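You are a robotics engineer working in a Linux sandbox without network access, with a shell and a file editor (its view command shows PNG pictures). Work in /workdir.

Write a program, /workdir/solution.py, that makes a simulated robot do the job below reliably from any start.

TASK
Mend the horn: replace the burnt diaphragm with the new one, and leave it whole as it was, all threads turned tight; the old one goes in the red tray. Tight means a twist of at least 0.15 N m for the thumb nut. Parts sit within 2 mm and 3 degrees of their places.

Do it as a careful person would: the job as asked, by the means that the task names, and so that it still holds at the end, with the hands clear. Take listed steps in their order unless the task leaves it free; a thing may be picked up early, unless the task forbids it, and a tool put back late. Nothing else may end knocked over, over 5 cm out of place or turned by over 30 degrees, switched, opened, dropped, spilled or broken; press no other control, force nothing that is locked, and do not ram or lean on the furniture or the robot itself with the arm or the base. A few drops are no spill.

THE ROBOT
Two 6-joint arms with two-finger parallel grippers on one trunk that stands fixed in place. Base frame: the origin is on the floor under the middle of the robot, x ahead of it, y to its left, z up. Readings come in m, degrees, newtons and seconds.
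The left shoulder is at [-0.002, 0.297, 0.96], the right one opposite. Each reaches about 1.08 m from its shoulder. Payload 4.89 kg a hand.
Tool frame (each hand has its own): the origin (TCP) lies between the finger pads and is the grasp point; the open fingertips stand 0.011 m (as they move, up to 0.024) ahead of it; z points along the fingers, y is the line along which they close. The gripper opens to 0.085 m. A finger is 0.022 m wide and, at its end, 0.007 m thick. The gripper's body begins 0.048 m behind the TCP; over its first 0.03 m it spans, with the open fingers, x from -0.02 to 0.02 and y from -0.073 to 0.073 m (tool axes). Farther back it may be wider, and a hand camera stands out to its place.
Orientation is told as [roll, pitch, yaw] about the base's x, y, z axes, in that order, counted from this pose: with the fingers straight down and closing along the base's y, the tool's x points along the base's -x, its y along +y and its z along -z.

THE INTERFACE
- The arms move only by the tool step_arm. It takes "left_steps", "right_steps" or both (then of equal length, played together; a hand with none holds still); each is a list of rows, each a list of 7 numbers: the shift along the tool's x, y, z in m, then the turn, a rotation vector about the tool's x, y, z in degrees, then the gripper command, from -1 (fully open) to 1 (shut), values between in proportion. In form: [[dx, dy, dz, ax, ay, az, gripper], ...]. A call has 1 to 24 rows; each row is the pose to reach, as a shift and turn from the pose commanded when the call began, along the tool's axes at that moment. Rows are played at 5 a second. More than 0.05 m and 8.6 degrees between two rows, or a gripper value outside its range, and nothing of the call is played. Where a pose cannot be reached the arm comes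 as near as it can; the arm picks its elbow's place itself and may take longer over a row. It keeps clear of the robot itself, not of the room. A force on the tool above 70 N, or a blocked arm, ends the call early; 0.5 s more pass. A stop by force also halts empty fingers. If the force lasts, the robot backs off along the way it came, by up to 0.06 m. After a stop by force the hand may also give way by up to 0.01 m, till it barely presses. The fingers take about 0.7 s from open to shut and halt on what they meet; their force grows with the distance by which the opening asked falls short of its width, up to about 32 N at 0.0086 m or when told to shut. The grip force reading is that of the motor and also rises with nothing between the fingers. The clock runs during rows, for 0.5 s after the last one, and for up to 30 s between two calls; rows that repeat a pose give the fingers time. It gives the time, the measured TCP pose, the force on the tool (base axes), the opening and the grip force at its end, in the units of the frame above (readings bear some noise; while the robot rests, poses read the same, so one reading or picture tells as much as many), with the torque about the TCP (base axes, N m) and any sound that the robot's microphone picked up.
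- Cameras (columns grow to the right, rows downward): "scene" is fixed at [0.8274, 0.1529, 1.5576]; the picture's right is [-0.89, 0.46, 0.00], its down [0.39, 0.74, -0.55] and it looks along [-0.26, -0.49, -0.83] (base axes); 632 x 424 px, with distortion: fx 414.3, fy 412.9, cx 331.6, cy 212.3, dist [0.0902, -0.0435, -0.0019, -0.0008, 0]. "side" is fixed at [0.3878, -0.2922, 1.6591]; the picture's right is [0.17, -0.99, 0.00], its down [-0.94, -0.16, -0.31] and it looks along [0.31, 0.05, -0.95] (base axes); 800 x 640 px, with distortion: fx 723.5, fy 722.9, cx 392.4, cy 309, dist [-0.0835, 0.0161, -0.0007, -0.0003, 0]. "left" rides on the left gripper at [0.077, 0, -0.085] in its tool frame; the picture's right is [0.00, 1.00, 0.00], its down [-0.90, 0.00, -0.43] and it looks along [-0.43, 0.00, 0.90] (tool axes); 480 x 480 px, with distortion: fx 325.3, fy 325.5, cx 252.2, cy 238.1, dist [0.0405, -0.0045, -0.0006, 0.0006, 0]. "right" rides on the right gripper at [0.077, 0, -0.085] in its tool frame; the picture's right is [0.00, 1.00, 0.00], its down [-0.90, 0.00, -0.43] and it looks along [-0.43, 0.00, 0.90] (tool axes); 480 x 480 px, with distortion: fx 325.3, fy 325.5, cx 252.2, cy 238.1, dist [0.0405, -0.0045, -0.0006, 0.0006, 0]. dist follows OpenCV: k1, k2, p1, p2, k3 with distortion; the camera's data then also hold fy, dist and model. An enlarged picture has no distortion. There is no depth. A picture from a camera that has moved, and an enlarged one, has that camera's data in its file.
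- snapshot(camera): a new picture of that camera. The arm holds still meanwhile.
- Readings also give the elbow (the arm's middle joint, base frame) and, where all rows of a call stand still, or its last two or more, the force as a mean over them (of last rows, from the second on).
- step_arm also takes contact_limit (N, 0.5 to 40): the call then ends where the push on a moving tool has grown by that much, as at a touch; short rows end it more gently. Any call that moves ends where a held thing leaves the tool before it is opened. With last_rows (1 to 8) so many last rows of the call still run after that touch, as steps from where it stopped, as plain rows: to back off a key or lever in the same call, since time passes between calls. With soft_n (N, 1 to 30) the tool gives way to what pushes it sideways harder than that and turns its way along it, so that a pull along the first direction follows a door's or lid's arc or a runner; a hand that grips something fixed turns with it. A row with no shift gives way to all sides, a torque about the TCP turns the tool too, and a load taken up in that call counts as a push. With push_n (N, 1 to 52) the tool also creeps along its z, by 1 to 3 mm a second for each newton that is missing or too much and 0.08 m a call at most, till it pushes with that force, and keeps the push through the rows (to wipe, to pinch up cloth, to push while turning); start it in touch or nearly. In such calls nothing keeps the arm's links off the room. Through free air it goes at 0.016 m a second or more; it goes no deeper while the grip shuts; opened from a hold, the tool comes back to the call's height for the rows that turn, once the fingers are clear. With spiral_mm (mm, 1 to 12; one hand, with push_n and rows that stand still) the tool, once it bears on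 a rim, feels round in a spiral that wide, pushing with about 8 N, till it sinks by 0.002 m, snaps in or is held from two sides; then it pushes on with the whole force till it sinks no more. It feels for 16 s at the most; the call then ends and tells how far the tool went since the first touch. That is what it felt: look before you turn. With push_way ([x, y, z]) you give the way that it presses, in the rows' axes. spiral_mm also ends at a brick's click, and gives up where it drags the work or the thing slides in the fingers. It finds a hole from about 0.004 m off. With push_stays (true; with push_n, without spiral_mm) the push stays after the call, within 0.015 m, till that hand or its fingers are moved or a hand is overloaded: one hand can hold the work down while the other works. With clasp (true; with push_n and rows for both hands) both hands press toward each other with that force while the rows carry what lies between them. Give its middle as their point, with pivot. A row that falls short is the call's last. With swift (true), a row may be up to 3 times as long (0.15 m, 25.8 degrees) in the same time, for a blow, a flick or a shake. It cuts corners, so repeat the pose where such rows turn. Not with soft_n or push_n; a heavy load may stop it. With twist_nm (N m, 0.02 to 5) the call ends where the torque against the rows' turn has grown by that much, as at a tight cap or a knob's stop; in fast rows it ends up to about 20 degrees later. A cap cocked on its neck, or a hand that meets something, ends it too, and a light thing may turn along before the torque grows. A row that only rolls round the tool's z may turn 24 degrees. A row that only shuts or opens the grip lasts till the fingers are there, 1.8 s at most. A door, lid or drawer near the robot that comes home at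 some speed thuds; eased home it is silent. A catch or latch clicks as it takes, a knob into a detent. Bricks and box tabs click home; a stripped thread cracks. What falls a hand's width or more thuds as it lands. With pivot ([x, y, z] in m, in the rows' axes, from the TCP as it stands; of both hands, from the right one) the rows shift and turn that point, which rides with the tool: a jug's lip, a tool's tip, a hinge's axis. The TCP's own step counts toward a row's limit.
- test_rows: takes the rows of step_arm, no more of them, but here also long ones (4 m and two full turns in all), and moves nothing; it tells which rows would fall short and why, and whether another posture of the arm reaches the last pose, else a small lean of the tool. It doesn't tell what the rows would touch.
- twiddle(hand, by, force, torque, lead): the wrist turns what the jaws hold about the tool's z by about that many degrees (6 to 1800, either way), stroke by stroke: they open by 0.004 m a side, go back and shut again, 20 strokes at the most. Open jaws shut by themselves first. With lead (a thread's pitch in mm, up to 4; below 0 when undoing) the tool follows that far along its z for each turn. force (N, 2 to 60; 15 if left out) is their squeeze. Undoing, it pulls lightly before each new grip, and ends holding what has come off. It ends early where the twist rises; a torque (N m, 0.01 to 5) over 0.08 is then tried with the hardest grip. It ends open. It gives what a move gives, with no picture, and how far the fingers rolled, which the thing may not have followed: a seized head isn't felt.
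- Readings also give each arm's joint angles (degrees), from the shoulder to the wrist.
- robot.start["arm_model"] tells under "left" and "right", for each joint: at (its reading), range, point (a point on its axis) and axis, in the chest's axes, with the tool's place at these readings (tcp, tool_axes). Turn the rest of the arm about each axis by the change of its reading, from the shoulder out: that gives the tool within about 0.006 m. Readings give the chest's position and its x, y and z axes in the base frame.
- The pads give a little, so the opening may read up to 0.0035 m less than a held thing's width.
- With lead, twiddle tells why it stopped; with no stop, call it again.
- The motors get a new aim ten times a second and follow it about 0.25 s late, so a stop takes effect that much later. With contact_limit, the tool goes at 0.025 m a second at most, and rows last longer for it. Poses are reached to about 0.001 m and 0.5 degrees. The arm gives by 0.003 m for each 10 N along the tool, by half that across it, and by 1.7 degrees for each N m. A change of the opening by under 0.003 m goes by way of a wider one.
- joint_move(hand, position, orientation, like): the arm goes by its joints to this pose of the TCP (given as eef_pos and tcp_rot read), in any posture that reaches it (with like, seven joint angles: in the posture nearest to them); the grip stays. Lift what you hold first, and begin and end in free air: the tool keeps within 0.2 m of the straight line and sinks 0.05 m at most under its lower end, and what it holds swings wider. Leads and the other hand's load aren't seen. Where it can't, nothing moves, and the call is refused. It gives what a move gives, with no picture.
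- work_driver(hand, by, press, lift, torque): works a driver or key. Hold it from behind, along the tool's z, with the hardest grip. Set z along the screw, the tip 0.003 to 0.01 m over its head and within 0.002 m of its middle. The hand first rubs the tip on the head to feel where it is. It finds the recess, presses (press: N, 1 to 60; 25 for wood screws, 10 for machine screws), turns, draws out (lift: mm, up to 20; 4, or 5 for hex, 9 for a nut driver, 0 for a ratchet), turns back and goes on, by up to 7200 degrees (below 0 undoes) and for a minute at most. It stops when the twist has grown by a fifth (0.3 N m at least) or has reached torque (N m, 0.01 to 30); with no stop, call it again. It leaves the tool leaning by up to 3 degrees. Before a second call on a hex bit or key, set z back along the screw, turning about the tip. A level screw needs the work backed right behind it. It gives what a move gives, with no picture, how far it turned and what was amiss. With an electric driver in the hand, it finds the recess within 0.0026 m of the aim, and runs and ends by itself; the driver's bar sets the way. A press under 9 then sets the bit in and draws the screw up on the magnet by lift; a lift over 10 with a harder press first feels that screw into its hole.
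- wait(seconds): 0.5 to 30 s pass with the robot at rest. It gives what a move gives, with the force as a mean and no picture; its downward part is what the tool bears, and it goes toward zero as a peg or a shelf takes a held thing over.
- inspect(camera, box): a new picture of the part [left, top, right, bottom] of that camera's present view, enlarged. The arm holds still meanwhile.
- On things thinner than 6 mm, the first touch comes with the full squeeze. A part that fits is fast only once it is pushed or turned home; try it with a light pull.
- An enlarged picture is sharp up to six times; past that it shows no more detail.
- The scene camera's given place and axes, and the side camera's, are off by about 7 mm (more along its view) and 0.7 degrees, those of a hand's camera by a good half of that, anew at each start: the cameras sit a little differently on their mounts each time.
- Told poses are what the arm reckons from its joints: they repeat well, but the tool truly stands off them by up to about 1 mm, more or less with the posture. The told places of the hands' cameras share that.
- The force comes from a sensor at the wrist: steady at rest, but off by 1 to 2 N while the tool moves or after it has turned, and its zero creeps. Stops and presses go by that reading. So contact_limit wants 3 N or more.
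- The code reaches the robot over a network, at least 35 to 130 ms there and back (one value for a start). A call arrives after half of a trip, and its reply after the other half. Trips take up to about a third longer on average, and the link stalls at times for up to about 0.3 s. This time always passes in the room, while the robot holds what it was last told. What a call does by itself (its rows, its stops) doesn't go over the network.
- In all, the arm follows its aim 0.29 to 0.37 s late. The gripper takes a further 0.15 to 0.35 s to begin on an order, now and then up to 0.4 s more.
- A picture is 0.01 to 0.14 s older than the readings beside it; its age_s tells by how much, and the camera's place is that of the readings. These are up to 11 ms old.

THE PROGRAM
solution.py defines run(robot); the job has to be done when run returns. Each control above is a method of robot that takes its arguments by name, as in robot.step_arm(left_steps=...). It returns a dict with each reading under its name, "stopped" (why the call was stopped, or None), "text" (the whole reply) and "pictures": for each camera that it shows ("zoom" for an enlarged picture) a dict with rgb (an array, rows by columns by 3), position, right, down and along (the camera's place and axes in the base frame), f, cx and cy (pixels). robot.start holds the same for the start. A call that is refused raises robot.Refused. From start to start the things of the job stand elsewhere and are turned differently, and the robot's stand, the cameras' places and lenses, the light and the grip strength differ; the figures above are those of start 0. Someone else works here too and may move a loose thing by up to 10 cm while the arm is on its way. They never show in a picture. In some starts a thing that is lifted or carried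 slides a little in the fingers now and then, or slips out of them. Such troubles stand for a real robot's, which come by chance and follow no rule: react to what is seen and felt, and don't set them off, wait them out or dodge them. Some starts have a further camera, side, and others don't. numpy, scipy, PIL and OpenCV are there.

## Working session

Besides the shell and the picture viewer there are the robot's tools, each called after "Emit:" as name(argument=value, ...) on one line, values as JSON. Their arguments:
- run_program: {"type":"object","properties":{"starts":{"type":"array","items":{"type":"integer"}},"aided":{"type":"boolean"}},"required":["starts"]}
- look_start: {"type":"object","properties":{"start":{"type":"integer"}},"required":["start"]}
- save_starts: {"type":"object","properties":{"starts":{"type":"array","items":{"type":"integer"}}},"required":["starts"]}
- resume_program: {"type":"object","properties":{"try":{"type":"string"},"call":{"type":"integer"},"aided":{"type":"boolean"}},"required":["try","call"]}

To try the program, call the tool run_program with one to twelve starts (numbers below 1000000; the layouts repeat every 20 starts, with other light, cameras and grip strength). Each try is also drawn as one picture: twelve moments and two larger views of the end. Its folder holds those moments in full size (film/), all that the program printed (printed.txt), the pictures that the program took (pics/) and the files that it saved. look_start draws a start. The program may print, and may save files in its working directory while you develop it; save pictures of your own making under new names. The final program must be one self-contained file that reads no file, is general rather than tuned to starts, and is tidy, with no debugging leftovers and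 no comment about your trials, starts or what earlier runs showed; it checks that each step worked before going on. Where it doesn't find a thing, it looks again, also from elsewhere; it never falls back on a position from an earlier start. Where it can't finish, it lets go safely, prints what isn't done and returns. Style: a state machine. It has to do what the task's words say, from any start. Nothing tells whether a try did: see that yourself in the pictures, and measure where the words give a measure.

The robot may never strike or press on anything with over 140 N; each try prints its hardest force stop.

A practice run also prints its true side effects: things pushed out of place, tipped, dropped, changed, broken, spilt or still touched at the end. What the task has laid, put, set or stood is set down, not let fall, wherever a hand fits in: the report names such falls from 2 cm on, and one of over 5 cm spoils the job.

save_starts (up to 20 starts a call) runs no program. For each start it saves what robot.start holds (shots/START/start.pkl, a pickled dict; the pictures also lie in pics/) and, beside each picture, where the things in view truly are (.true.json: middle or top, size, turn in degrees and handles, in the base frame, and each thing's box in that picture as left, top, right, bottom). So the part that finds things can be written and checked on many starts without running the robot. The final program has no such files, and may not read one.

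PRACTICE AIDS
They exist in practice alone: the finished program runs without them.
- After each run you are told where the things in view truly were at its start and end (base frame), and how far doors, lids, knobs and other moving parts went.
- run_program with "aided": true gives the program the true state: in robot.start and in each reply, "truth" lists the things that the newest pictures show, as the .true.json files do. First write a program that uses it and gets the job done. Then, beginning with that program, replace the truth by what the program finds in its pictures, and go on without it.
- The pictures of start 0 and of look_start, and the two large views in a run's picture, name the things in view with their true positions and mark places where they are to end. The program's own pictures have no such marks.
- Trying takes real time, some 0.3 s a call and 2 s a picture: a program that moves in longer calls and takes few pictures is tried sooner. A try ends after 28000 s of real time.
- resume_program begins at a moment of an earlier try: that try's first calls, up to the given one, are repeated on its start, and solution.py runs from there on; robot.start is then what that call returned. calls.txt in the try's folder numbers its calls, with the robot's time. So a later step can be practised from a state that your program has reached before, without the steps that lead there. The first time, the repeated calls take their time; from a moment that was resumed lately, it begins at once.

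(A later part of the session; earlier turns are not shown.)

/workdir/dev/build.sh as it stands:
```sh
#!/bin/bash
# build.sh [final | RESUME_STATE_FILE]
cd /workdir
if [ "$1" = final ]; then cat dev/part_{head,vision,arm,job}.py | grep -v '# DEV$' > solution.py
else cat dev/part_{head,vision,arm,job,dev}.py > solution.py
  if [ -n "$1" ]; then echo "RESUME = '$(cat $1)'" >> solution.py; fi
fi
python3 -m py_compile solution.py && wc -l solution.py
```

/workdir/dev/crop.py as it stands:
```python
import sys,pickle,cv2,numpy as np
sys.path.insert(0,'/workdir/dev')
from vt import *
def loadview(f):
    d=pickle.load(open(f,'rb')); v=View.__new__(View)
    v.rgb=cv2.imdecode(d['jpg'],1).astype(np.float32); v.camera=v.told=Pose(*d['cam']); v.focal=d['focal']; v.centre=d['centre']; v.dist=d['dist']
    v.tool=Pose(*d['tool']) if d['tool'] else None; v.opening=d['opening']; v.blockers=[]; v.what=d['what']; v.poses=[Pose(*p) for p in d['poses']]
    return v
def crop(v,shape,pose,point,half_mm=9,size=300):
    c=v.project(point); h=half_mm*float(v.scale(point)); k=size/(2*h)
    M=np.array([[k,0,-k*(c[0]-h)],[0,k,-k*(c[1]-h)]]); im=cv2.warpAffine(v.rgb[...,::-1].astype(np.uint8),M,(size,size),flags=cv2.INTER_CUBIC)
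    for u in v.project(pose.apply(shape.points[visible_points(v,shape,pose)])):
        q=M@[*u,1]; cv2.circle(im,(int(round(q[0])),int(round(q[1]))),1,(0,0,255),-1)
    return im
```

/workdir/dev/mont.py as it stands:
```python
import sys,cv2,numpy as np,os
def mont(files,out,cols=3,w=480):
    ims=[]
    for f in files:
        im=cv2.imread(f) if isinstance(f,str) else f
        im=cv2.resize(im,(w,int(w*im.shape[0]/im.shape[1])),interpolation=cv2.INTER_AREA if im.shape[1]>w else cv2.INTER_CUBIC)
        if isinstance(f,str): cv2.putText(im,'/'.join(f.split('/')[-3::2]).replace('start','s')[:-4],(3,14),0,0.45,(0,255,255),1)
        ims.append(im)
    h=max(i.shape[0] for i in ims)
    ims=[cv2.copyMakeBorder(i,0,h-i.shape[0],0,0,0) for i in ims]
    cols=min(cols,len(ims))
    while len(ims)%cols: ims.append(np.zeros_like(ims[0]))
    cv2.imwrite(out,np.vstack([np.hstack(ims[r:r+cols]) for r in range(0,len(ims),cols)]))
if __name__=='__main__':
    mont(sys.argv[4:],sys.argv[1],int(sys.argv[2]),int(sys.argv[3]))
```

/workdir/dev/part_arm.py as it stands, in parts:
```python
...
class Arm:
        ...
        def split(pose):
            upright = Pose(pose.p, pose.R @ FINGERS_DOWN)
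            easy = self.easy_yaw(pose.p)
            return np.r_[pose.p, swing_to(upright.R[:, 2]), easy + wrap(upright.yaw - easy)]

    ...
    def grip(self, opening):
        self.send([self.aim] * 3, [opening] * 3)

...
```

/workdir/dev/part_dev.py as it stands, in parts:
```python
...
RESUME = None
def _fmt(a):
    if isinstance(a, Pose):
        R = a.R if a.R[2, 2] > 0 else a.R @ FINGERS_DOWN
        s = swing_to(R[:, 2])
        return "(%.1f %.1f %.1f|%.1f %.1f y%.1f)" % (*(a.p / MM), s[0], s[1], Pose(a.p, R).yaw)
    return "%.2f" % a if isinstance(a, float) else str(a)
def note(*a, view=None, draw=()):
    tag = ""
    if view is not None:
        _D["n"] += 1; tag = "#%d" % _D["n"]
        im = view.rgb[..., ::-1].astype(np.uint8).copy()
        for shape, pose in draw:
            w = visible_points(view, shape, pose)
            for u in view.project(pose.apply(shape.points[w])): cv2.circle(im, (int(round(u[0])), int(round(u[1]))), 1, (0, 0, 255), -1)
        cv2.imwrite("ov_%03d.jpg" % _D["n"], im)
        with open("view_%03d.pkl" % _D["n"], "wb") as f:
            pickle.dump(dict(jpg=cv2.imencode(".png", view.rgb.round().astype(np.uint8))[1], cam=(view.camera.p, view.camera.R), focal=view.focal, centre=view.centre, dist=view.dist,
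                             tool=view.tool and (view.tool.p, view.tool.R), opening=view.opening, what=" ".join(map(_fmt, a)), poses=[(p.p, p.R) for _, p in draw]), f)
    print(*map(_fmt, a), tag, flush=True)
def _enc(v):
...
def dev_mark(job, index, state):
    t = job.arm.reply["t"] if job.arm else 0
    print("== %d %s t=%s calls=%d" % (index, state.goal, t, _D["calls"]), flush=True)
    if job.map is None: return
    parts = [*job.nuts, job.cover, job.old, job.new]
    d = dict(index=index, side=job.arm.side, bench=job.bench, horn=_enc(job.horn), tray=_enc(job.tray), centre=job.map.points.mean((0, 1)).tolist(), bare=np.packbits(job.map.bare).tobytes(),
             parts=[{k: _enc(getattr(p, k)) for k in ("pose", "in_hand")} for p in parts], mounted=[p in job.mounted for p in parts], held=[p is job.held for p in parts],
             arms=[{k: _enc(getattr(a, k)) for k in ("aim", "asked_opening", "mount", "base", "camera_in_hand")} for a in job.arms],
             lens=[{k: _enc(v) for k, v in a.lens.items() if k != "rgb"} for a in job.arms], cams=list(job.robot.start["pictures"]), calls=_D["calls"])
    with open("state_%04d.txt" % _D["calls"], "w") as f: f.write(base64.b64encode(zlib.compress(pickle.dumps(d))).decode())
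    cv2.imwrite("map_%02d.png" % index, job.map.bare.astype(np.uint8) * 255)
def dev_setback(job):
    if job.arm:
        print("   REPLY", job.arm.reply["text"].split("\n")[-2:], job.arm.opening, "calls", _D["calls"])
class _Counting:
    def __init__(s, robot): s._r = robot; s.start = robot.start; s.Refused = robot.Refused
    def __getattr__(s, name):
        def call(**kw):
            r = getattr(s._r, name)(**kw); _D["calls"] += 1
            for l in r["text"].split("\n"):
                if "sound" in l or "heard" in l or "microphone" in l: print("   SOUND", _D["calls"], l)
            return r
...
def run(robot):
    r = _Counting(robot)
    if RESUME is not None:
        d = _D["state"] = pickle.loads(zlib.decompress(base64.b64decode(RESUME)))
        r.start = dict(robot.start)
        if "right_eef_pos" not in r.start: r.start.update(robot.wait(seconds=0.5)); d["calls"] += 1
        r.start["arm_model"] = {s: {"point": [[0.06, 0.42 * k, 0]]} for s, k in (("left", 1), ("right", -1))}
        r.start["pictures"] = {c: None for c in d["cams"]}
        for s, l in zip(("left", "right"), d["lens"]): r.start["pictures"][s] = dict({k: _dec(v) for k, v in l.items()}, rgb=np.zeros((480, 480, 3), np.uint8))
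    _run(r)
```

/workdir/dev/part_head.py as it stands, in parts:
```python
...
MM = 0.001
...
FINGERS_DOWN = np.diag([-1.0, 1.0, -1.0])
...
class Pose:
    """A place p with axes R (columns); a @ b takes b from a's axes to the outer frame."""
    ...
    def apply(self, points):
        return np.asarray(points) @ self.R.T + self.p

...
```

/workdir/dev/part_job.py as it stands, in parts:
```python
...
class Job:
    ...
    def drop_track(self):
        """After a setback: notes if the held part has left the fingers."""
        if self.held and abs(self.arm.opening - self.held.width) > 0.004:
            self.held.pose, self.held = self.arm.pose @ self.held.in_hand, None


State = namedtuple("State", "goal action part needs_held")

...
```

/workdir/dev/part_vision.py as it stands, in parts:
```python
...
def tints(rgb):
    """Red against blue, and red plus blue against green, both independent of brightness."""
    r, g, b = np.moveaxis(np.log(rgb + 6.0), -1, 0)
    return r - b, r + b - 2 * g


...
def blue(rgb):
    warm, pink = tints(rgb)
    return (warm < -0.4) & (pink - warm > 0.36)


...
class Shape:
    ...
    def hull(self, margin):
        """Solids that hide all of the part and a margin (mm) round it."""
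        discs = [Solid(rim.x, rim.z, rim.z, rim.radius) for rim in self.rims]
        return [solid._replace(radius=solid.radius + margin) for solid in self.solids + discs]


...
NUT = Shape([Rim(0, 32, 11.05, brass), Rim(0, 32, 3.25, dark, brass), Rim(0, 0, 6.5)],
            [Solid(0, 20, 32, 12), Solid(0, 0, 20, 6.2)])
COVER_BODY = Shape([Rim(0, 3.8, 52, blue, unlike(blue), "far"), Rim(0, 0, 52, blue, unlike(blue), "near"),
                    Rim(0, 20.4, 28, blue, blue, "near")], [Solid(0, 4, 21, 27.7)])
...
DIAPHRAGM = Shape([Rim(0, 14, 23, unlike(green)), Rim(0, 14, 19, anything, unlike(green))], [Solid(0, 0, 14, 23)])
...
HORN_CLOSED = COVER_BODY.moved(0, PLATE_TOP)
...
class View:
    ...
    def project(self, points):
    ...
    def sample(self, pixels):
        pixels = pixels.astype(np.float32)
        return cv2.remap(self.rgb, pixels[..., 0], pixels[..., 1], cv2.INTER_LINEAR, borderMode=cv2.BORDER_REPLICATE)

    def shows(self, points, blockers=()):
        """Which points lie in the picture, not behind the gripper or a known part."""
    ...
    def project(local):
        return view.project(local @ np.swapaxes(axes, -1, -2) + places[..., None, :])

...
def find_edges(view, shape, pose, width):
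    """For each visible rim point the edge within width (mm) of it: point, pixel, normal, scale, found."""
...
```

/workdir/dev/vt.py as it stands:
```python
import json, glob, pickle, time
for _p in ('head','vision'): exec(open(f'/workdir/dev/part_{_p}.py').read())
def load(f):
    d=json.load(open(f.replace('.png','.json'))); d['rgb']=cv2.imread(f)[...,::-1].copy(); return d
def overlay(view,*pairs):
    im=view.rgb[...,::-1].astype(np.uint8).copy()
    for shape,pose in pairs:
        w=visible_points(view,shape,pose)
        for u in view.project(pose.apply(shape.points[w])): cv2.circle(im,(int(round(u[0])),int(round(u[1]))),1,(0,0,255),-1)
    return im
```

View /workdir/runs/014_start2/film.png

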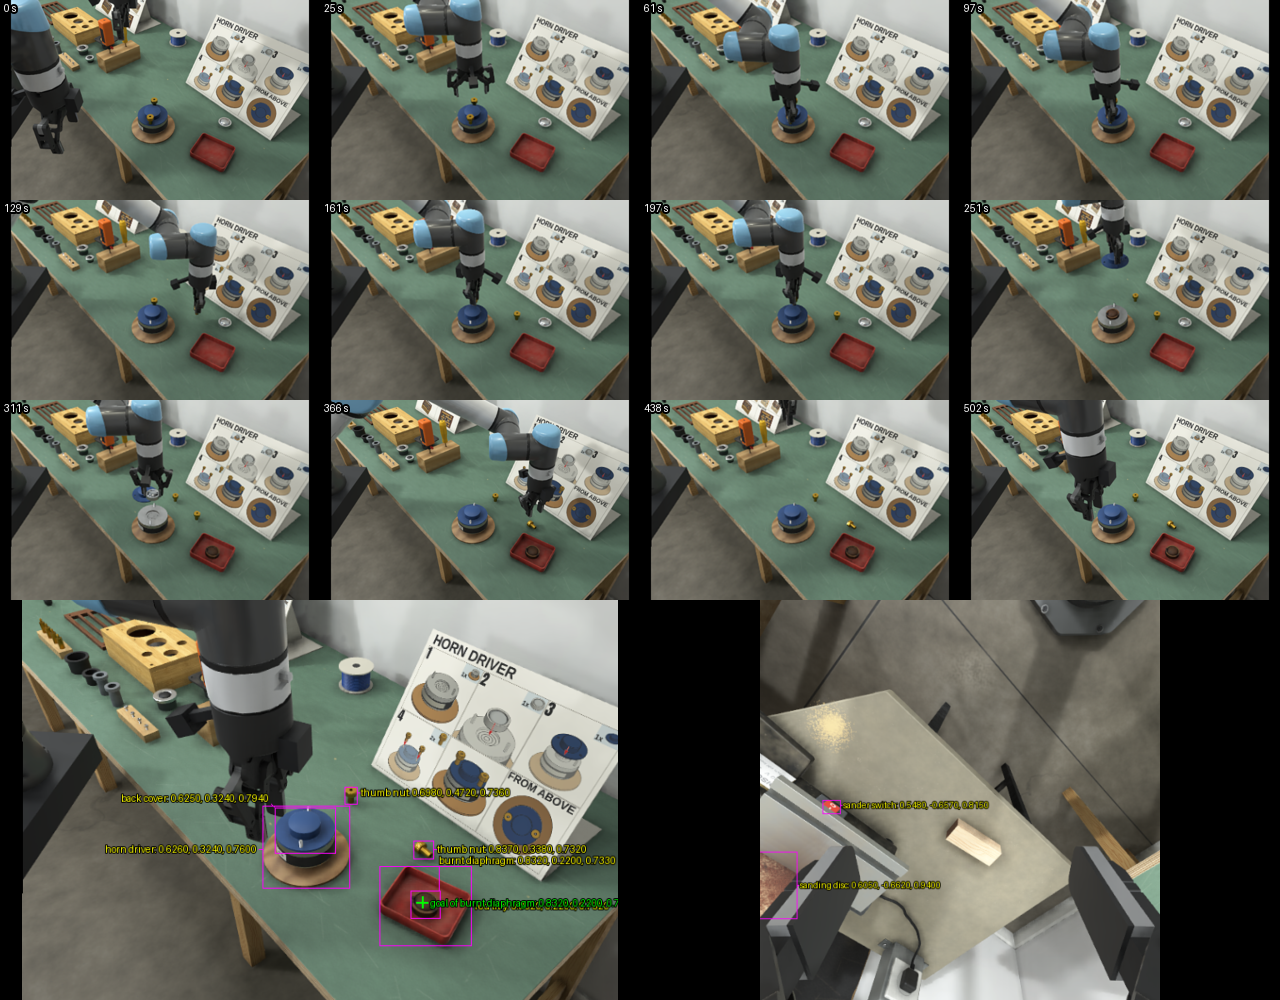

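View /workdir/runs/014_start4/film.png

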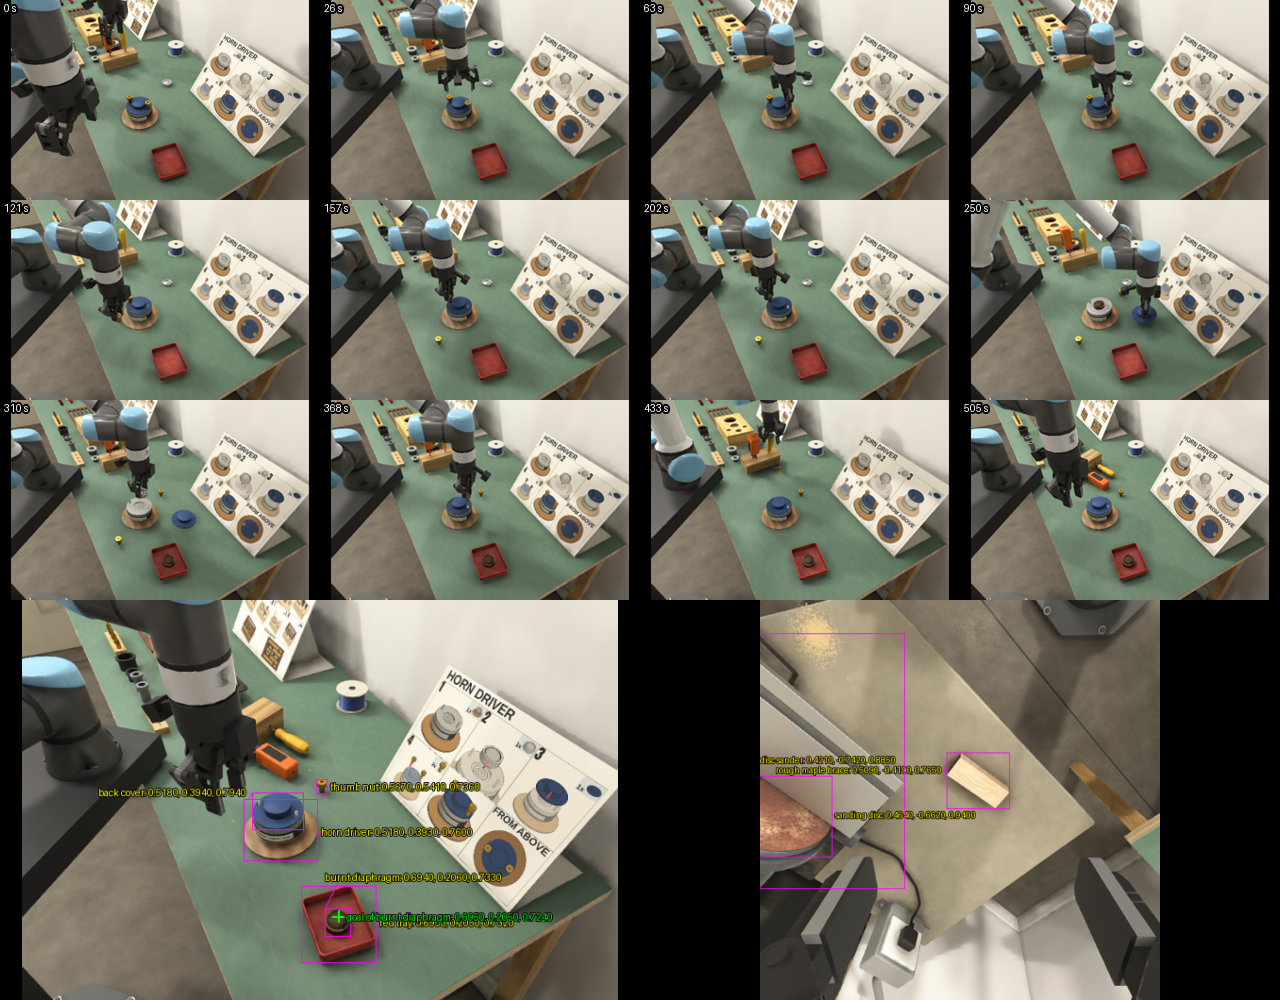

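```bash
cd /workdir; A=runs/014_start2; B=runs/014_start4; ls $A/pics | grep png | sort -n | sed -n '24,40p' | tr '\n' ' '; echo; ls $B/pics | grep png | sort -n | sed -n '24,50p' | tr '\n' ' '; sed -n '164,200p' $B/calls.txt | tr '\n' ';'; python3 dev/mont.py pics/m.png 4 420 $A/ov_022.jpg $A/ov_023.jpg $A/ov_025.jpg $A/ov_026.jpg $B/ov_023.jpg $B/ov_024.jpg $B/ov_028.jpg $B/ov_029.jpg
```

```text
129_zoom.png 134_zoom.png 139_zoom.png 147_left.png 148_zoom.png 156_zoom.png 161_zoom.png 170_zoom.png 174_zoom.png 179_zoom.png 184_zoom.png 191_zoom.png 193_zoom.png 199_zoom.png 203_zoom.png 206_left.png 210_zoom.png 
127_zoom.png 132_zoom.png 136_zoom.png 144_left.png 145_zoom.png 154_zoom.png 159_zoom.png 167_zoom.png 172_zoom.png 177_zoom.png 181_zoom.png 189_zoom.png 191_zoom.png 197_zoom.png 201_zoom.png 209_zoom.png 211_left.png 213_zoom.png 215_zoom.png 216_scene.png 217_side.png 219_left.png 221_zoom.png 223_zoom.png 225_left.png 229_zoom.png 232_left.png 164 348.4 s inspect;165 349.7 s step_arm;166 351.7 s step_arm;167 353.2 s step_arm;168 353.3 s inspect;169 354.6 s step_arm;170 356.6 s step_arm;171 358.3 s step_arm;172 360.3 s step_arm;173 362.1 s step_arm;174 367.6 s step_arm;175 367.7 s inspect;176 372.8 s step_arm;177 372.9 s snapshot;178 374.9 s step_arm;179 374.9 s inspect;180 380.1 s step_arm;181 380.1 s inspect;182 380.4 s snapshot;183 380.9 s snapshot;184 386.3 s step_arm;185 386.4 s snapshot;186 388.3 s step_arm;187 388.4 s inspect;188 393.5 s step_arm;189 393.6 s inspect;190 397.9 s step_arm;191 397.9 s snapshot;192 399.1 s step_arm;193 401.5 s step_arm;194 401.6 s inspect;195 403.2 s step_arm;196 405.2 s step_arm;197 405.2 s snapshot;198 408.7 s step_arm;199 410.3 s step_arm;200 410.4 s inspect;
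```

View /workdir/pics/m.png

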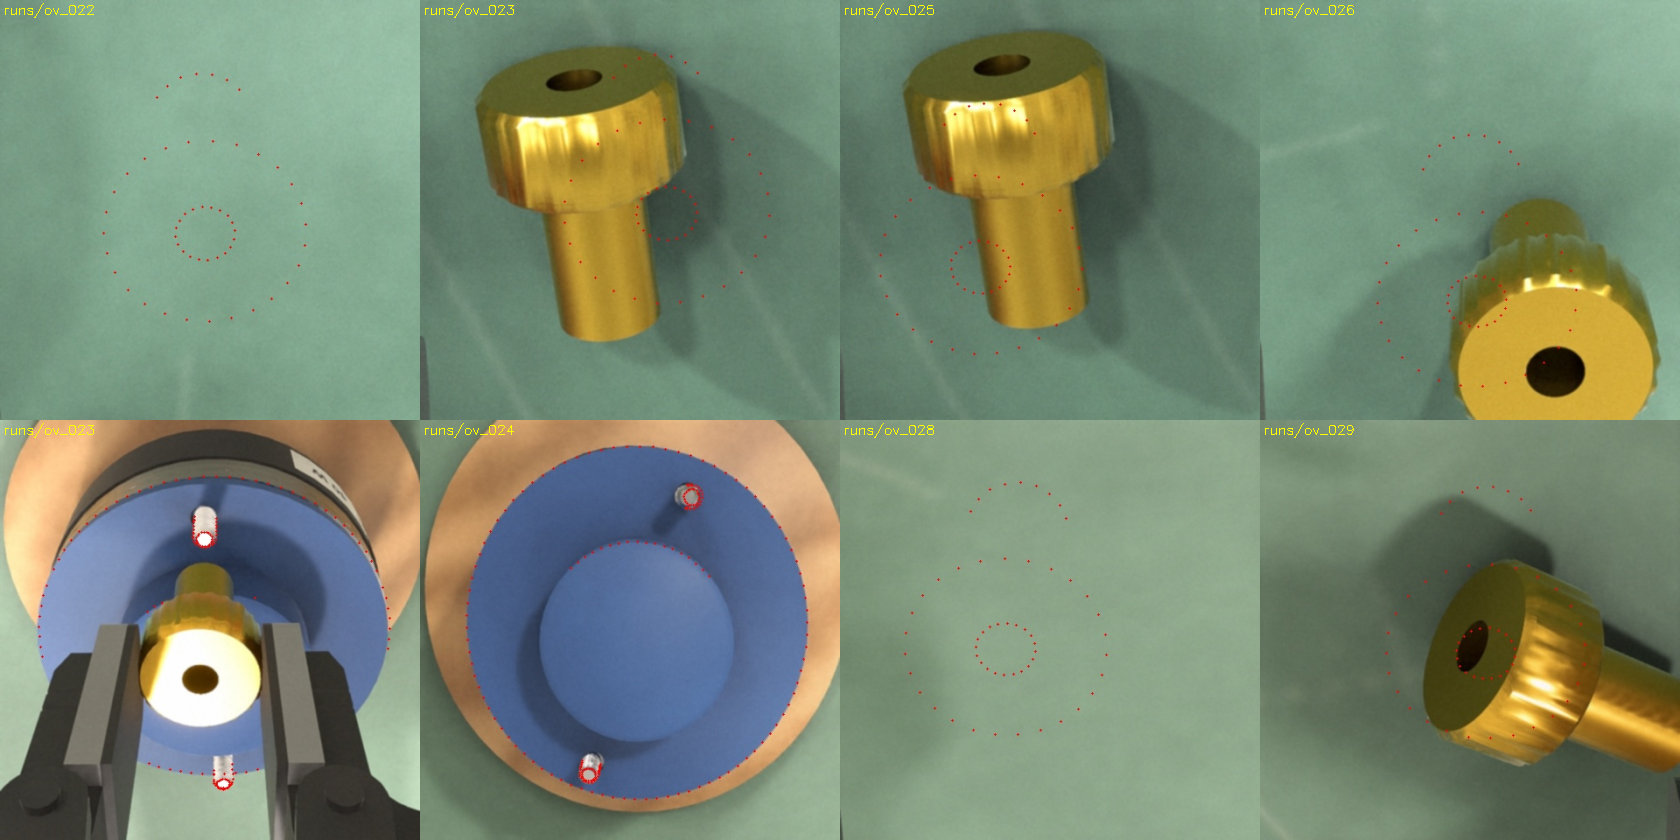

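```bash
cd /workdir; for s in 1 3 9 14; do echo "#### $s"; grep -E "SOUND|While|SLID|push on|measure .* 0\.[0-5][0-9] #|horn .* 0\.[0-5][0-9] |touch [2-9]|mount" runs/014_start$s/printed.txt | cut -c1-170; grep -E "measure" runs/014_start$s/printed.txt | cut -c1-60 | sed 's/|.*//' | tr '\n' ';' | sed 's/   measure //g'; echo; done
cat > dev/t3.py <<'E'
from crop import *
v=loadview('/workdir/runs/014_start4/view_023.pkl'); p=v.poses[0]; v.blockers=[(v.tool@Pose([0,0,.044],FINGERS_DOWN),NUT.hull(2.5))]
which,pix,nor,sc,found=find_edges(v,HORN_CLOSED,p,1.2)
im=cv2.resize(v.rgb[...,::-1].astype(np.uint8),None,fx=2.5,fy=2.5,interpolation=cv2.INTER_CUBIC)
for u,q,f in zip(v.project(p.apply(HORN_CLOSED.points[which])),pix,found):
    cv2.circle(im,tuple(int(a) for a in (u+.5)*2.5),2,(0,0,255),-1)
    if f: cv2.circle(im,tuple(int(a) for a in (q+.5)*2.5),2,(0,255,0),-1)
cv2.imwrite('/workdir/pics/m.png',im)
print(v.rgb[60:80:2,240].round(), v.rgb[200,60], v.rgb[200,35:50:2].round())
E
cd dev; python3 t3.py
```

```text
#### 1
   mount [ 2.01  0.43 -5.6   0.03  0.22 -0.13] (819.2 -279.0 718.0|-0.0 0.0 y-108.9) 0.86 #1
While trying to undo the second nut: the thumb nut 2 has left the fingers
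While trying to undo the second nut: stopped in row 1 (right hand): the held thing left the tool; the commanded pose is now the measured one
While trying to seat the cover: stopped in row 5 (right hand): the held thing left the tool; the commanded pose is now the measured one
thumb nut 1 (695.5 -383.2 718.1;While trying to undo the second nut: stopped in row 1 (right;   REPLY ['chest axes: [[1.0, 0.0, -0.0002], [0.0, 1.0, 0.00;thumb nut 2 (663.3 -295.1 718.1;back cover (683.1 -154.6 718.4;burnt diaphragm (854.4 -475.5 721.9;new diaphragm (685.0 -32.0 718.1;new diaphragm (819.7 -279.0 776.0;back cover (682.9 -154.7 718.4;While trying to seat the cover: stopped in row 5 (right hand;   REPLY ['chest axes: [[1.0, 0.0, 0.0], [0.0, 1.0, 0.0], [0;back cover (684.2 -164.4 718.5;thumb nut 1 (695.6 -383.1 718.1;thumb nut 2 (663.1 -294.8 718.1;
#### 3
   mount [ 4.66  4.81 -2.13  0.2   0.5  -0.32] (719.2 -128.7 719.4|0.0 0.0 y-76.4) 0.89 #1
thumb nut 1 (672.2 -281.1 719.4;thumb nut 2 (767.5 -280.9 719.4;back cover (678.9 55.3 719.6;burnt diaphragm (703.7 -426.4 723.3;new diaphragm (806.2 21.7 719.5;new diaphragm (719.5 -128.8 777.3;back cover (679.1 55.5 719.6;thumb nut 1 (671.9 -281.0 719.4;thumb nut 2 (767.6 -280.8 719.4;
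#### 9
   mount [ 1.41  2.89 -0.53  0.04  0.25 -0.1 ] (850.9 170.9 720.5|-0.0 -0.0 y175.7) 0.90 #1
   SLID (0.6 0.1 46.4|-0.0 0.3 y-27.4) 1.00 #25
thumb nut 1 (699.0 158.5 720.5;thumb nut 2 (851.8 322.5 720.5;back cover (715.0 271.2 720.8;burnt diaphragm (983.9 46.3 724.5;new diaphragm (771.6 373.7 720.3;new diaphragm (850.9 170.7 778.4;back cover (714.9 271.1 720.7;thumb nut 1 (699.0 158.6 720.5;thumb nut 2 (851.6 322.2 720.5;
#### 14
   mount [ 6.08  5.11  1.49  0.2  -0.01  0.14] (760.3 -154.9 720.0|0.0 0.0 y-138.8) 0.92 #1
thumb nut 1 (848.5 -287.3 720.0;thumb nut 2 (649.0 -254.6 720.0;back cover (704.6 29.0 720.4;burnt diaphragm (718.6 -381.1 723.8;new diaphragm (888.7 75.4 720.0;new diaphragm (856.4 -398.6 720.0;new diaphragm (856.2 -398.4 720.1;new diaphragm (760.8 -155.1 778.0;back cover (704.6 29.3 720.4;thumb nut 1 (848.8 -287.3 720.0;thumb nut 2 (648.6 -254.2 720.0;
[[100.  98.  81.]
 [100.  98.  83.]
 [ 86.  88.  85.]
 [ 64.  76.  93.]
 [ 65.  81. 105.]
 [ 65.  81. 107.]
 [ 64.  80. 110.]
 [ 63.  79. 112.]
 [ 62.  80. 113.]
 [ 60.  78. 109.]] [136. 157. 200.] [[254. 215. 157.]
 [255. 213. 154.]
 [255. 211. 153.]
 [255. 207. 151.]
 [253. 204. 147.]
 [253. 201. 147.]
 [232. 194. 167.]
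 [160. 161. 185.]]
```

View /workdir/pics/m.png

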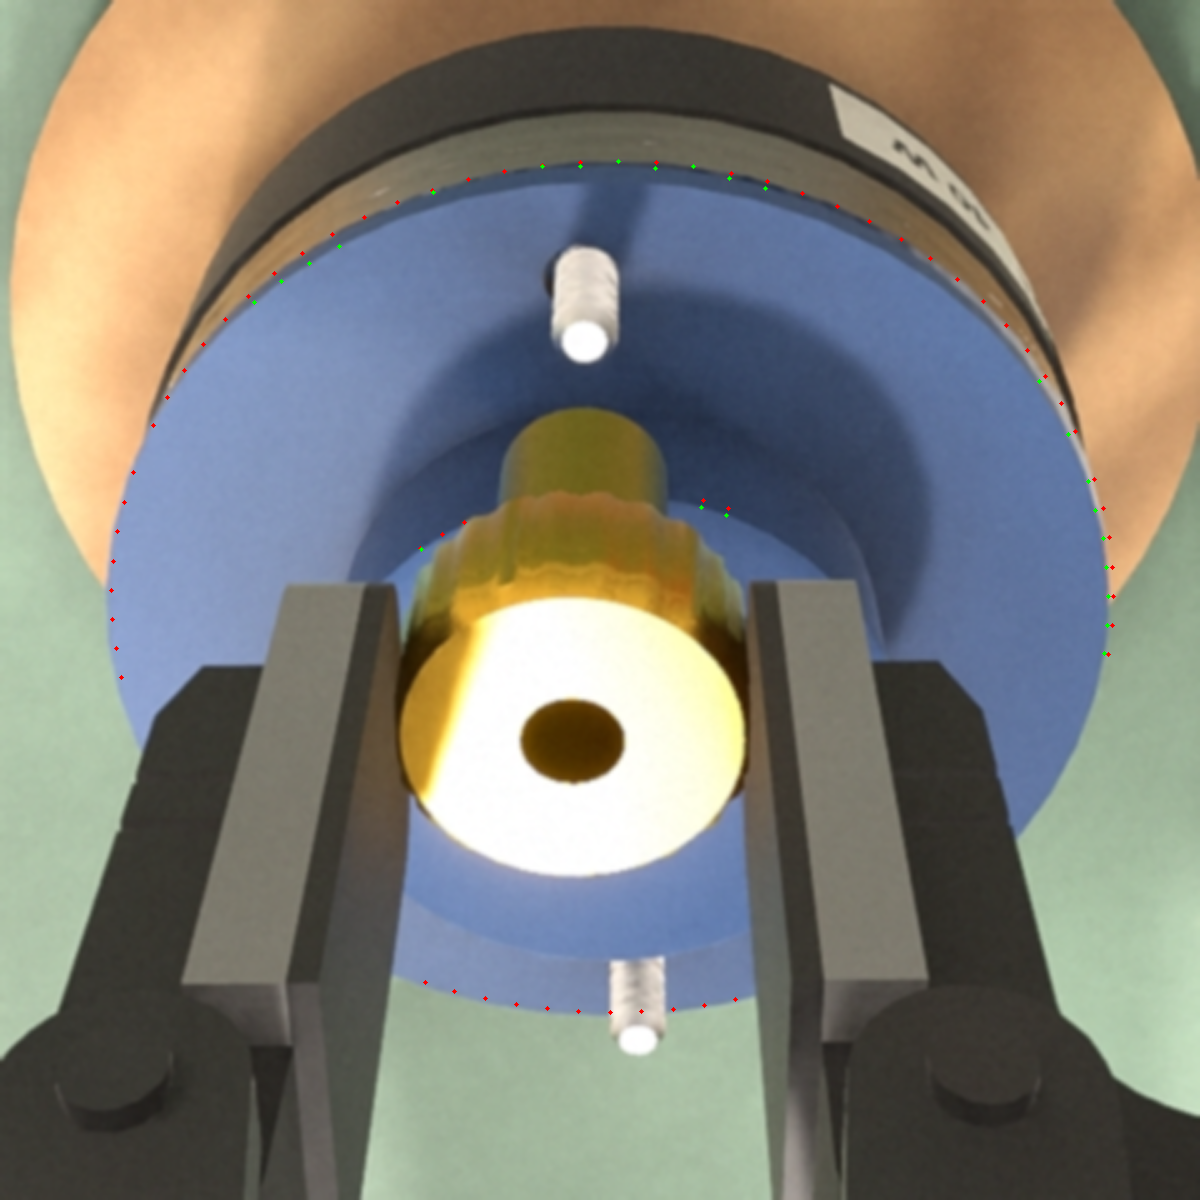

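```bash
cd /workdir; grep -n -B3 -A7 "While" runs/014_start1/printed.txt | grep -v REPLY | cut -c1-175; grep REPLY runs/014_start1/printed.txt | sed 's/.*\] //'; sed -n '60,82p;160,176p' runs/014_start1/calls.txt | tr '\n' ';'
cat > dev/t4.py <<'E'
from crop import *
import sys
def ring(z,r0,r1):
    a=np.linspace(0,2*np.pi,60); return np.concatenate([np.column_stack([r*np.cos(a),r*np.sin(a),z+0*a]) for r in np.linspace(r0,r1,3)])*MM
def q(x): return ' '.join('%5.2f'%v for v in np.percentile(x,[2,50,98]))
for run in sys.argv[1:]:
    S={}
    for f in sorted(glob.glob(run+'/view_*.pkl')):
        v=loadview(f); w=v.what; p=v.poses[0]
        try: sh=float(w.split()[-1])
        except: sh=1
        def add(k,pts,bl=()):
            pts=p.apply(pts); ok=v.shows(pts,bl)
            if ok.sum(): S.setdefault(k,[]).append(v.sample(v.project(pts[ok])[None])[0])
        if 'measure back' in w and sh>.6: add('cover',ring(3.8,48,50),[(p,COVER_BODY.solids)]); add('cover',ring(21,5,24)); add('bench',ring(0,62,68),[(p,COVER_BODY.hull(3))])
        if 'measure thumb' in w and sh>.6 or 'on stud' in w: add('nut',ring(32,5,9.5)); add('hole',ring(32,0,2))
        if 'measure new' in w and sh>.6: add('new',ring(14,20.3,22))
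        if 'measure burnt' in w and sh>.6: add('old',ring(14,5,22)); add('tray',ring(0,27,31),[(p,DIAPHRAGM.hull(2))])
    print(run)
    for k,a in S.items():
        a=np.concatenate(a); wm,pk=tints(a); print('  %-6s warm'%k,q(wm),' pink',q(pk),' max',np.percentile(a.max(1),[2,50,98]).round())
E
python3 - <<'E'
import subprocess,glob
print(subprocess.run(['python3','t4.py']+sorted(glob.glob('/workdir/runs/014_*')),cwd='/workdir/dev',capture_output=True,text=True).stdout)
E
```

```text
26-   stroke (832.9 -239.1 834.3|0.1 0.1 y161.8) [4.0, -2.5, 3.6] [0.19, 0.69, 0.18] 0.02 False 
27-   stroke (833.1 -239.2 834.8|-0.1 0.0 y162.0) [3.5, -2.1, 3.7] [0.17, 0.64, 0.2] 0.02 False 
28-   stroke (832.9 -239.3 835.9|0.2 0.2 y161.9) [3.5, -2.4, 3.6] [0.19, 0.6, 0.16] 0.02 False 
29:While trying to undo the second nut: the thumb nut 2 has left the fingers
31-== 5 undo the second nut t=215.3 calls=75
32:While trying to undo the second nut: stopped in row 1 (right hand): the held thing left the tool; the commanded pose is now the measured one
34-== 5 undo the second nut t=216.1 calls=76
35-   nut on stud (832.9 -239.6 790.9|-0.0 0.0 y-108.9) 1.00 off seat [ 0.14 -0.35  5.85] #6
36-   stroke (833.3 -239.6 835.1|0.0 -0.2 y161.4) [4.2, -1.7, 3.6] [0.07, 0.63, -0.11] 0.02 False 
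37-== 6 set the second nut aside t=239.4 calls=86
38-   hold thumb nut 2 expected (-0.7 0.0 43.1|-0.3 -0.2 y-44.8) tight (-0.8 0.0 43.2|-0.3 -0.2 y-44.8) 1.00 free (-1.1 -0.0 43.5|-0.2 -0.3 y-44.8) 1.00 #7
39-   touch 1.10 xy off [-0.4 -0. ] [0.1, 0.2, 0.0] 
--
58-   measure new diaphragm (819.7 -279.0 776.0|0.0 0.0 y-108.8) 1.00 #18
59-== 12 seat the cover t=350.6 calls=157
60-   measure back cover (682.9 -154.7 718.4|-0.0 0.0 y-167.7) 0.97 #19
61:While trying to seat the cover: stopped in row 5 (right hand): the held thing left the tool; the commanded pose is now the measured one
63-== 12 seat the cover t=366.0 calls=166
64-   measure back cover (684.2 -164.4 718.5|-0.0 0.0 y-168.0) 0.98 #20
65-   horn (819.5 -279.2 718.0|0.0 0.0 y-108.7) 1.00 0.82 #21
66-   hold back cover expected (-0.3 0.0 26.4|-0.2 0.1 y179.8) tight (0.2 -0.3 26.6|-0.2 0.1 y179.7) 0.94 free (0.2 -0.3 26.6|-0.2 0.2 y179.7) 0.95 #22
67-   touch -0.10 xy off [0.1 0.5] [-0.2, -0.4, 1.0] 
68-   horn (819.7 -278.5 718.1|0.0 0.0 y-108.7) 0.96 0.96 #23
0.0 calls 75
0.0 calls 76
0.0 calls 166
60 150.0 s step_arm;61 155.3 s step_arm;62 158.9 s step_arm;63 164.3 s step_arm;64 167.9 s step_arm;65 173.3 s step_arm;66 176.8 s step_arm;67 182.2 s step_arm;68 185.8 s step_arm;69 191.6 s step_arm;70 195.1 s step_arm;71 200.3 s step_arm;72 203.9 s step_arm;73 209.2 s step_arm;74 212.9 s step_arm;75 215.3 s step_arm;76 216.1 s step_arm;77 217.2 s step_arm;78 222.8 s step_arm;79 227.0 s step_arm;80 228.2 s step_arm;81 228.3 s inspect;82 229.5 s step_arm;160 356.1 s step_arm;161 356.2 s inspect;162 357.5 s step_arm;163 359.4 s step_arm;164 361.4 s step_arm;165 363.4 s step_arm;166 366.0 s step_arm;167 367.5 s step_arm;168 367.6 s inspect;169 368.9 s step_arm;170 370.9 s step_arm;171 373.5 s step_arm;172 375.5 s step_arm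;173 377.3 s step_arm;174 379.8 s step_arm;175 379.9 s inspect;176 381.4 s step_arm;/workdir/runs/014_start1
  nut    warm  1.12  1.20  1.27  pink -0.88 -0.83 -0.78  max [120. 182. 239.]
  hole   warm  0.08  1.24  1.61  pink -1.16 -0.03  0.49  max [ 1. 18. 32.]
  cover  warm -0.82 -0.76 -0.67  pink -0.01  0.02  0.06  max [131. 163. 199.]
  bench  warm -0.15 -0.12 -0.11  pink -0.40 -0.37 -0.34  max [146. 178. 205.]
  old    warm  0.10  0.49  0.64  pink -0.13  0.02  0.08  max [ 61. 100. 157.]
  tray   warm  0.69  0.82  0.96  pink  0.48  0.60  0.76  max [107. 151. 175.]
  new    warm -0.05 -0.04 -0.02  pink -0.08 -0.05 -0.01  max [167. 212. 242.]
/workdir/runs/014_start14
  nut    warm  1.20  1.26  1.32  pink -0.84 -0.80 -0.74  max [115. 159. 204.]
  hole   warm  0.12  1.05  1.51  pink -0.94  0.00  0.55  max [ 1. 15. 24.]
  cover  warm -0.80 -0.74 -0.65  pink  0.06  0.09  0.12  max [ 99. 132. 154.]
  bench  warm -0.11 -0.10 -0.08  pink -0.37 -0.33 -0.29  max [116. 142. 153.]
  old    warm  0.13  0.56  0.70  pink -0.06  0.07  0.14  max [ 54.  85. 130.]
  tray   warm  0.77  0.87  1.02  pink  0.54  0.67  0.82  max [ 95. 132. 163.]
  new    warm -0.03 -0.01  0.00  pink -0.02 -0.00  0.01  max [150. 205. 244.]
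/workdir/runs/014_start2
  nut    warm  1.06  1.22  1.29  pink -0.88 -0.82 -0.74  max [154. 199. 254.]
  hole   warm  0.28  1.19  1.59  pink -1.12 -0.24  0.69  max [ 3. 18. 34.]
  cover  warm -0.78 -0.73 -0.65  pink  0.01  0.05  0.09  max [116. 160. 192.]
  bench  warm -0.11 -0.09 -0.07  pink -0.42 -0.38 -0.33  max [132. 167. 198.]
  old    warm  0.09  0.48  0.68  pink -0.10  0.04  0.09  max [ 66. 106. 179.]
  tray   warm  0.74  0.88  1.05  pink  0.52  0.64  0.81  max [126. 151. 187.]
  new    warm -0.03 -0.01  0.01  pink -0.06 -0.04 -0.01  max [152. 217. 248.]
/workdir/runs/014_start3
  nut    warm  1.19  1.24  1.29  pink -0.86 -0.82 -0.78  max [ 95. 139. 172.]
  hole   warm  0.15  1.00  1.38  pink -0.92  0.00  0.39  max [ 1. 13. 22.]
  cover  warm -0.81 -0.76 -0.66  pink  0.03  0.06  0.08  max [ 91. 125. 145.]
  bench  warm -0.13 -0.12 -0.11  pink -0.41 -0.39 -0.36  max [108. 136. 147.]
  old    warm  0.12  0.49  0.67  pink -0.09  0.03  0.09  max [ 50.  81. 128.]
  tray   warm  0.71  0.86  0.99  pink  0.49  0.64  0.79  max [ 80. 122. 149.]
  new    warm -0.05 -0.04  0.00  pink -0.06 -0.04 -0.03  max [147. 164. 192.]
/workdir/runs/014_start4
  nut    warm  1.26  1.38  1.45  pink -0.88 -0.82 -0.76  max [173. 208. 249.]
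  hole   warm  0.27  1.56  1.80  pink -1.05 -0.81  0.77  max [ 2. 27. 38.]
  cover  warm -0.66 -0.62 -0.51  pink  0.05  0.08  0.11  max [102. 152. 177.]
  bench  warm  0.01  0.02  0.06  pink -0.39 -0.36 -0.32  max [111. 142. 178.]
  old    warm  0.27  0.64  0.80  pink -0.07  0.07  0.11  max [ 65. 116. 171.]
  tray   warm  0.90  1.01  1.17  pink  0.54  0.67  0.85  max [132. 166. 204.]
  new    warm  0.03  0.09  0.11  pink -0.03 -0.01  0.00  max [193. 235. 255.]
/workdir/runs/014_start9
  nut    warm  1.25  1.32  1.38  pink -0.86 -0.83 -0.79  max [136. 169. 205.]
  hole   warm  0.15  1.44  1.75  pink -1.06 -0.11  0.46  max [ 1. 22. 33.]
  cover  warm -0.72 -0.67 -0.61  pink  0.04  0.06  0.08  max [103. 133. 190.]
  bench  warm -0.06 -0.05 -0.03  pink -0.40 -0.38 -0.33  max [103. 142. 198.]
  old    warm  0.23  0.57  0.76  pink -0.09  0.05  0.09  max [ 52.  88. 135.]
  tray   warm  0.82  0.91  1.09  pink  0.56  0.66  0.85  max [ 92. 111. 150.]
  new    warm  0.03  0.04  0.05  pink -0.04 -0.04 -0.03  max [155. 185. 229.]
```

```bash
cd /workdir
python3 - <<'E'
p='dev/part_vision.py'; s=open(p).read()
s=s.replace("return (warm < -0.4) & (pink - warm > 0.36)","return (warm < -0.24) & (pink > -0.14)")
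open(p,'w').write(s)
p='dev/part_dev.py'; s=open(p).read()
s=s.replace("def _fmt(a):","""_print = print
def log(*a, **k):
    with open("log.txt", "a") as f: _print(*a, file=f)
def print(*a, **k):
    log(*a); _print(" ".join(map(str, a))[:110], flush=True)
def _fmt(a):""")
s=s.replace("print(*map(_fmt, a), tag, flush=True)","log(*map(_fmt, a), tag)").replace('print("== %d','log("== %d').replace('''print("   REPLY", job.arm.reply["text"].split("\\n")[-2:]''','''log("   REPLY", job.arm.reply["text"].split("\\n")[-1][:100]''').replace('print("   SOUND"','log("   SOUND"')
open(p,'w').write(s)
p='dev/part_job.py'; s=open(p).read()
s=s.replace('''            self.held.pose, self.held = self.arm.pose @ self.held.in_hand, None
''','''            self.held.pose, self.held = self.arm.pose @ self.held.in_hand, None
            note("   LOST at", self.arm.pose)  # DEV
            self.arm.grip(0.06)
''')
open(p,'w').write(s)
import pickle,numpy as np
d=pickle.load(open('shots/0/start.pkl','rb'))
for k,v in d['arm_model']['right'].items(): print(k,np.round(v,3).tolist())
print(d['arm_model']['left']['range'], d['arm_model']['left']['point'],d['arm_model']['left']['axis'])
E
dev/build.sh
```

```text
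at [-26.76, -15.57, 0.0, 116.55, 101.13, 89.95, -26.62]
range [[-170.0, 170.0], [-95.0, 112.0], [0.0, 0.0], [2.0, 164.0], [-66.0, 273.0], [-170.0, 170.0], [-175.0, 175.0]]
point [[0.06, -0.42, 0.0], [0.122, -0.297, 0.0], [0.122, -0.297, 0.0], [-0.039, -0.362, 0.409], [0.305, -0.536, 0.335], [0.362, -0.422, 0.335], [0.452, -0.467, 0.235]]
axis [[0.0, 0.0, 1.0], [0.45, 0.893, 0.0], [0.0, 0.0, 0.0], [0.45, 0.893, 0.0], [-0.45, -0.893, 0.0], [-0.893, 0.45, -0.002], [0.003, -0.0, -1.0]]
1368 solution.py
Traceback (most recent call last):
  File "<stdin>", line 22, in <module>
    return _wrapfunc(a, 'round', decimals=decimals, out=out)
    return _wrapit(obj, method, *args, **kwds)
    result = getattr(arr, method)(*args, **kwds)
numpy._core._exceptions._UFuncOutputCastingError: Cannot cast ufunc 'multiply' output from dtype('float64') to dtype('bool') with casting rule 'same_kind'
```

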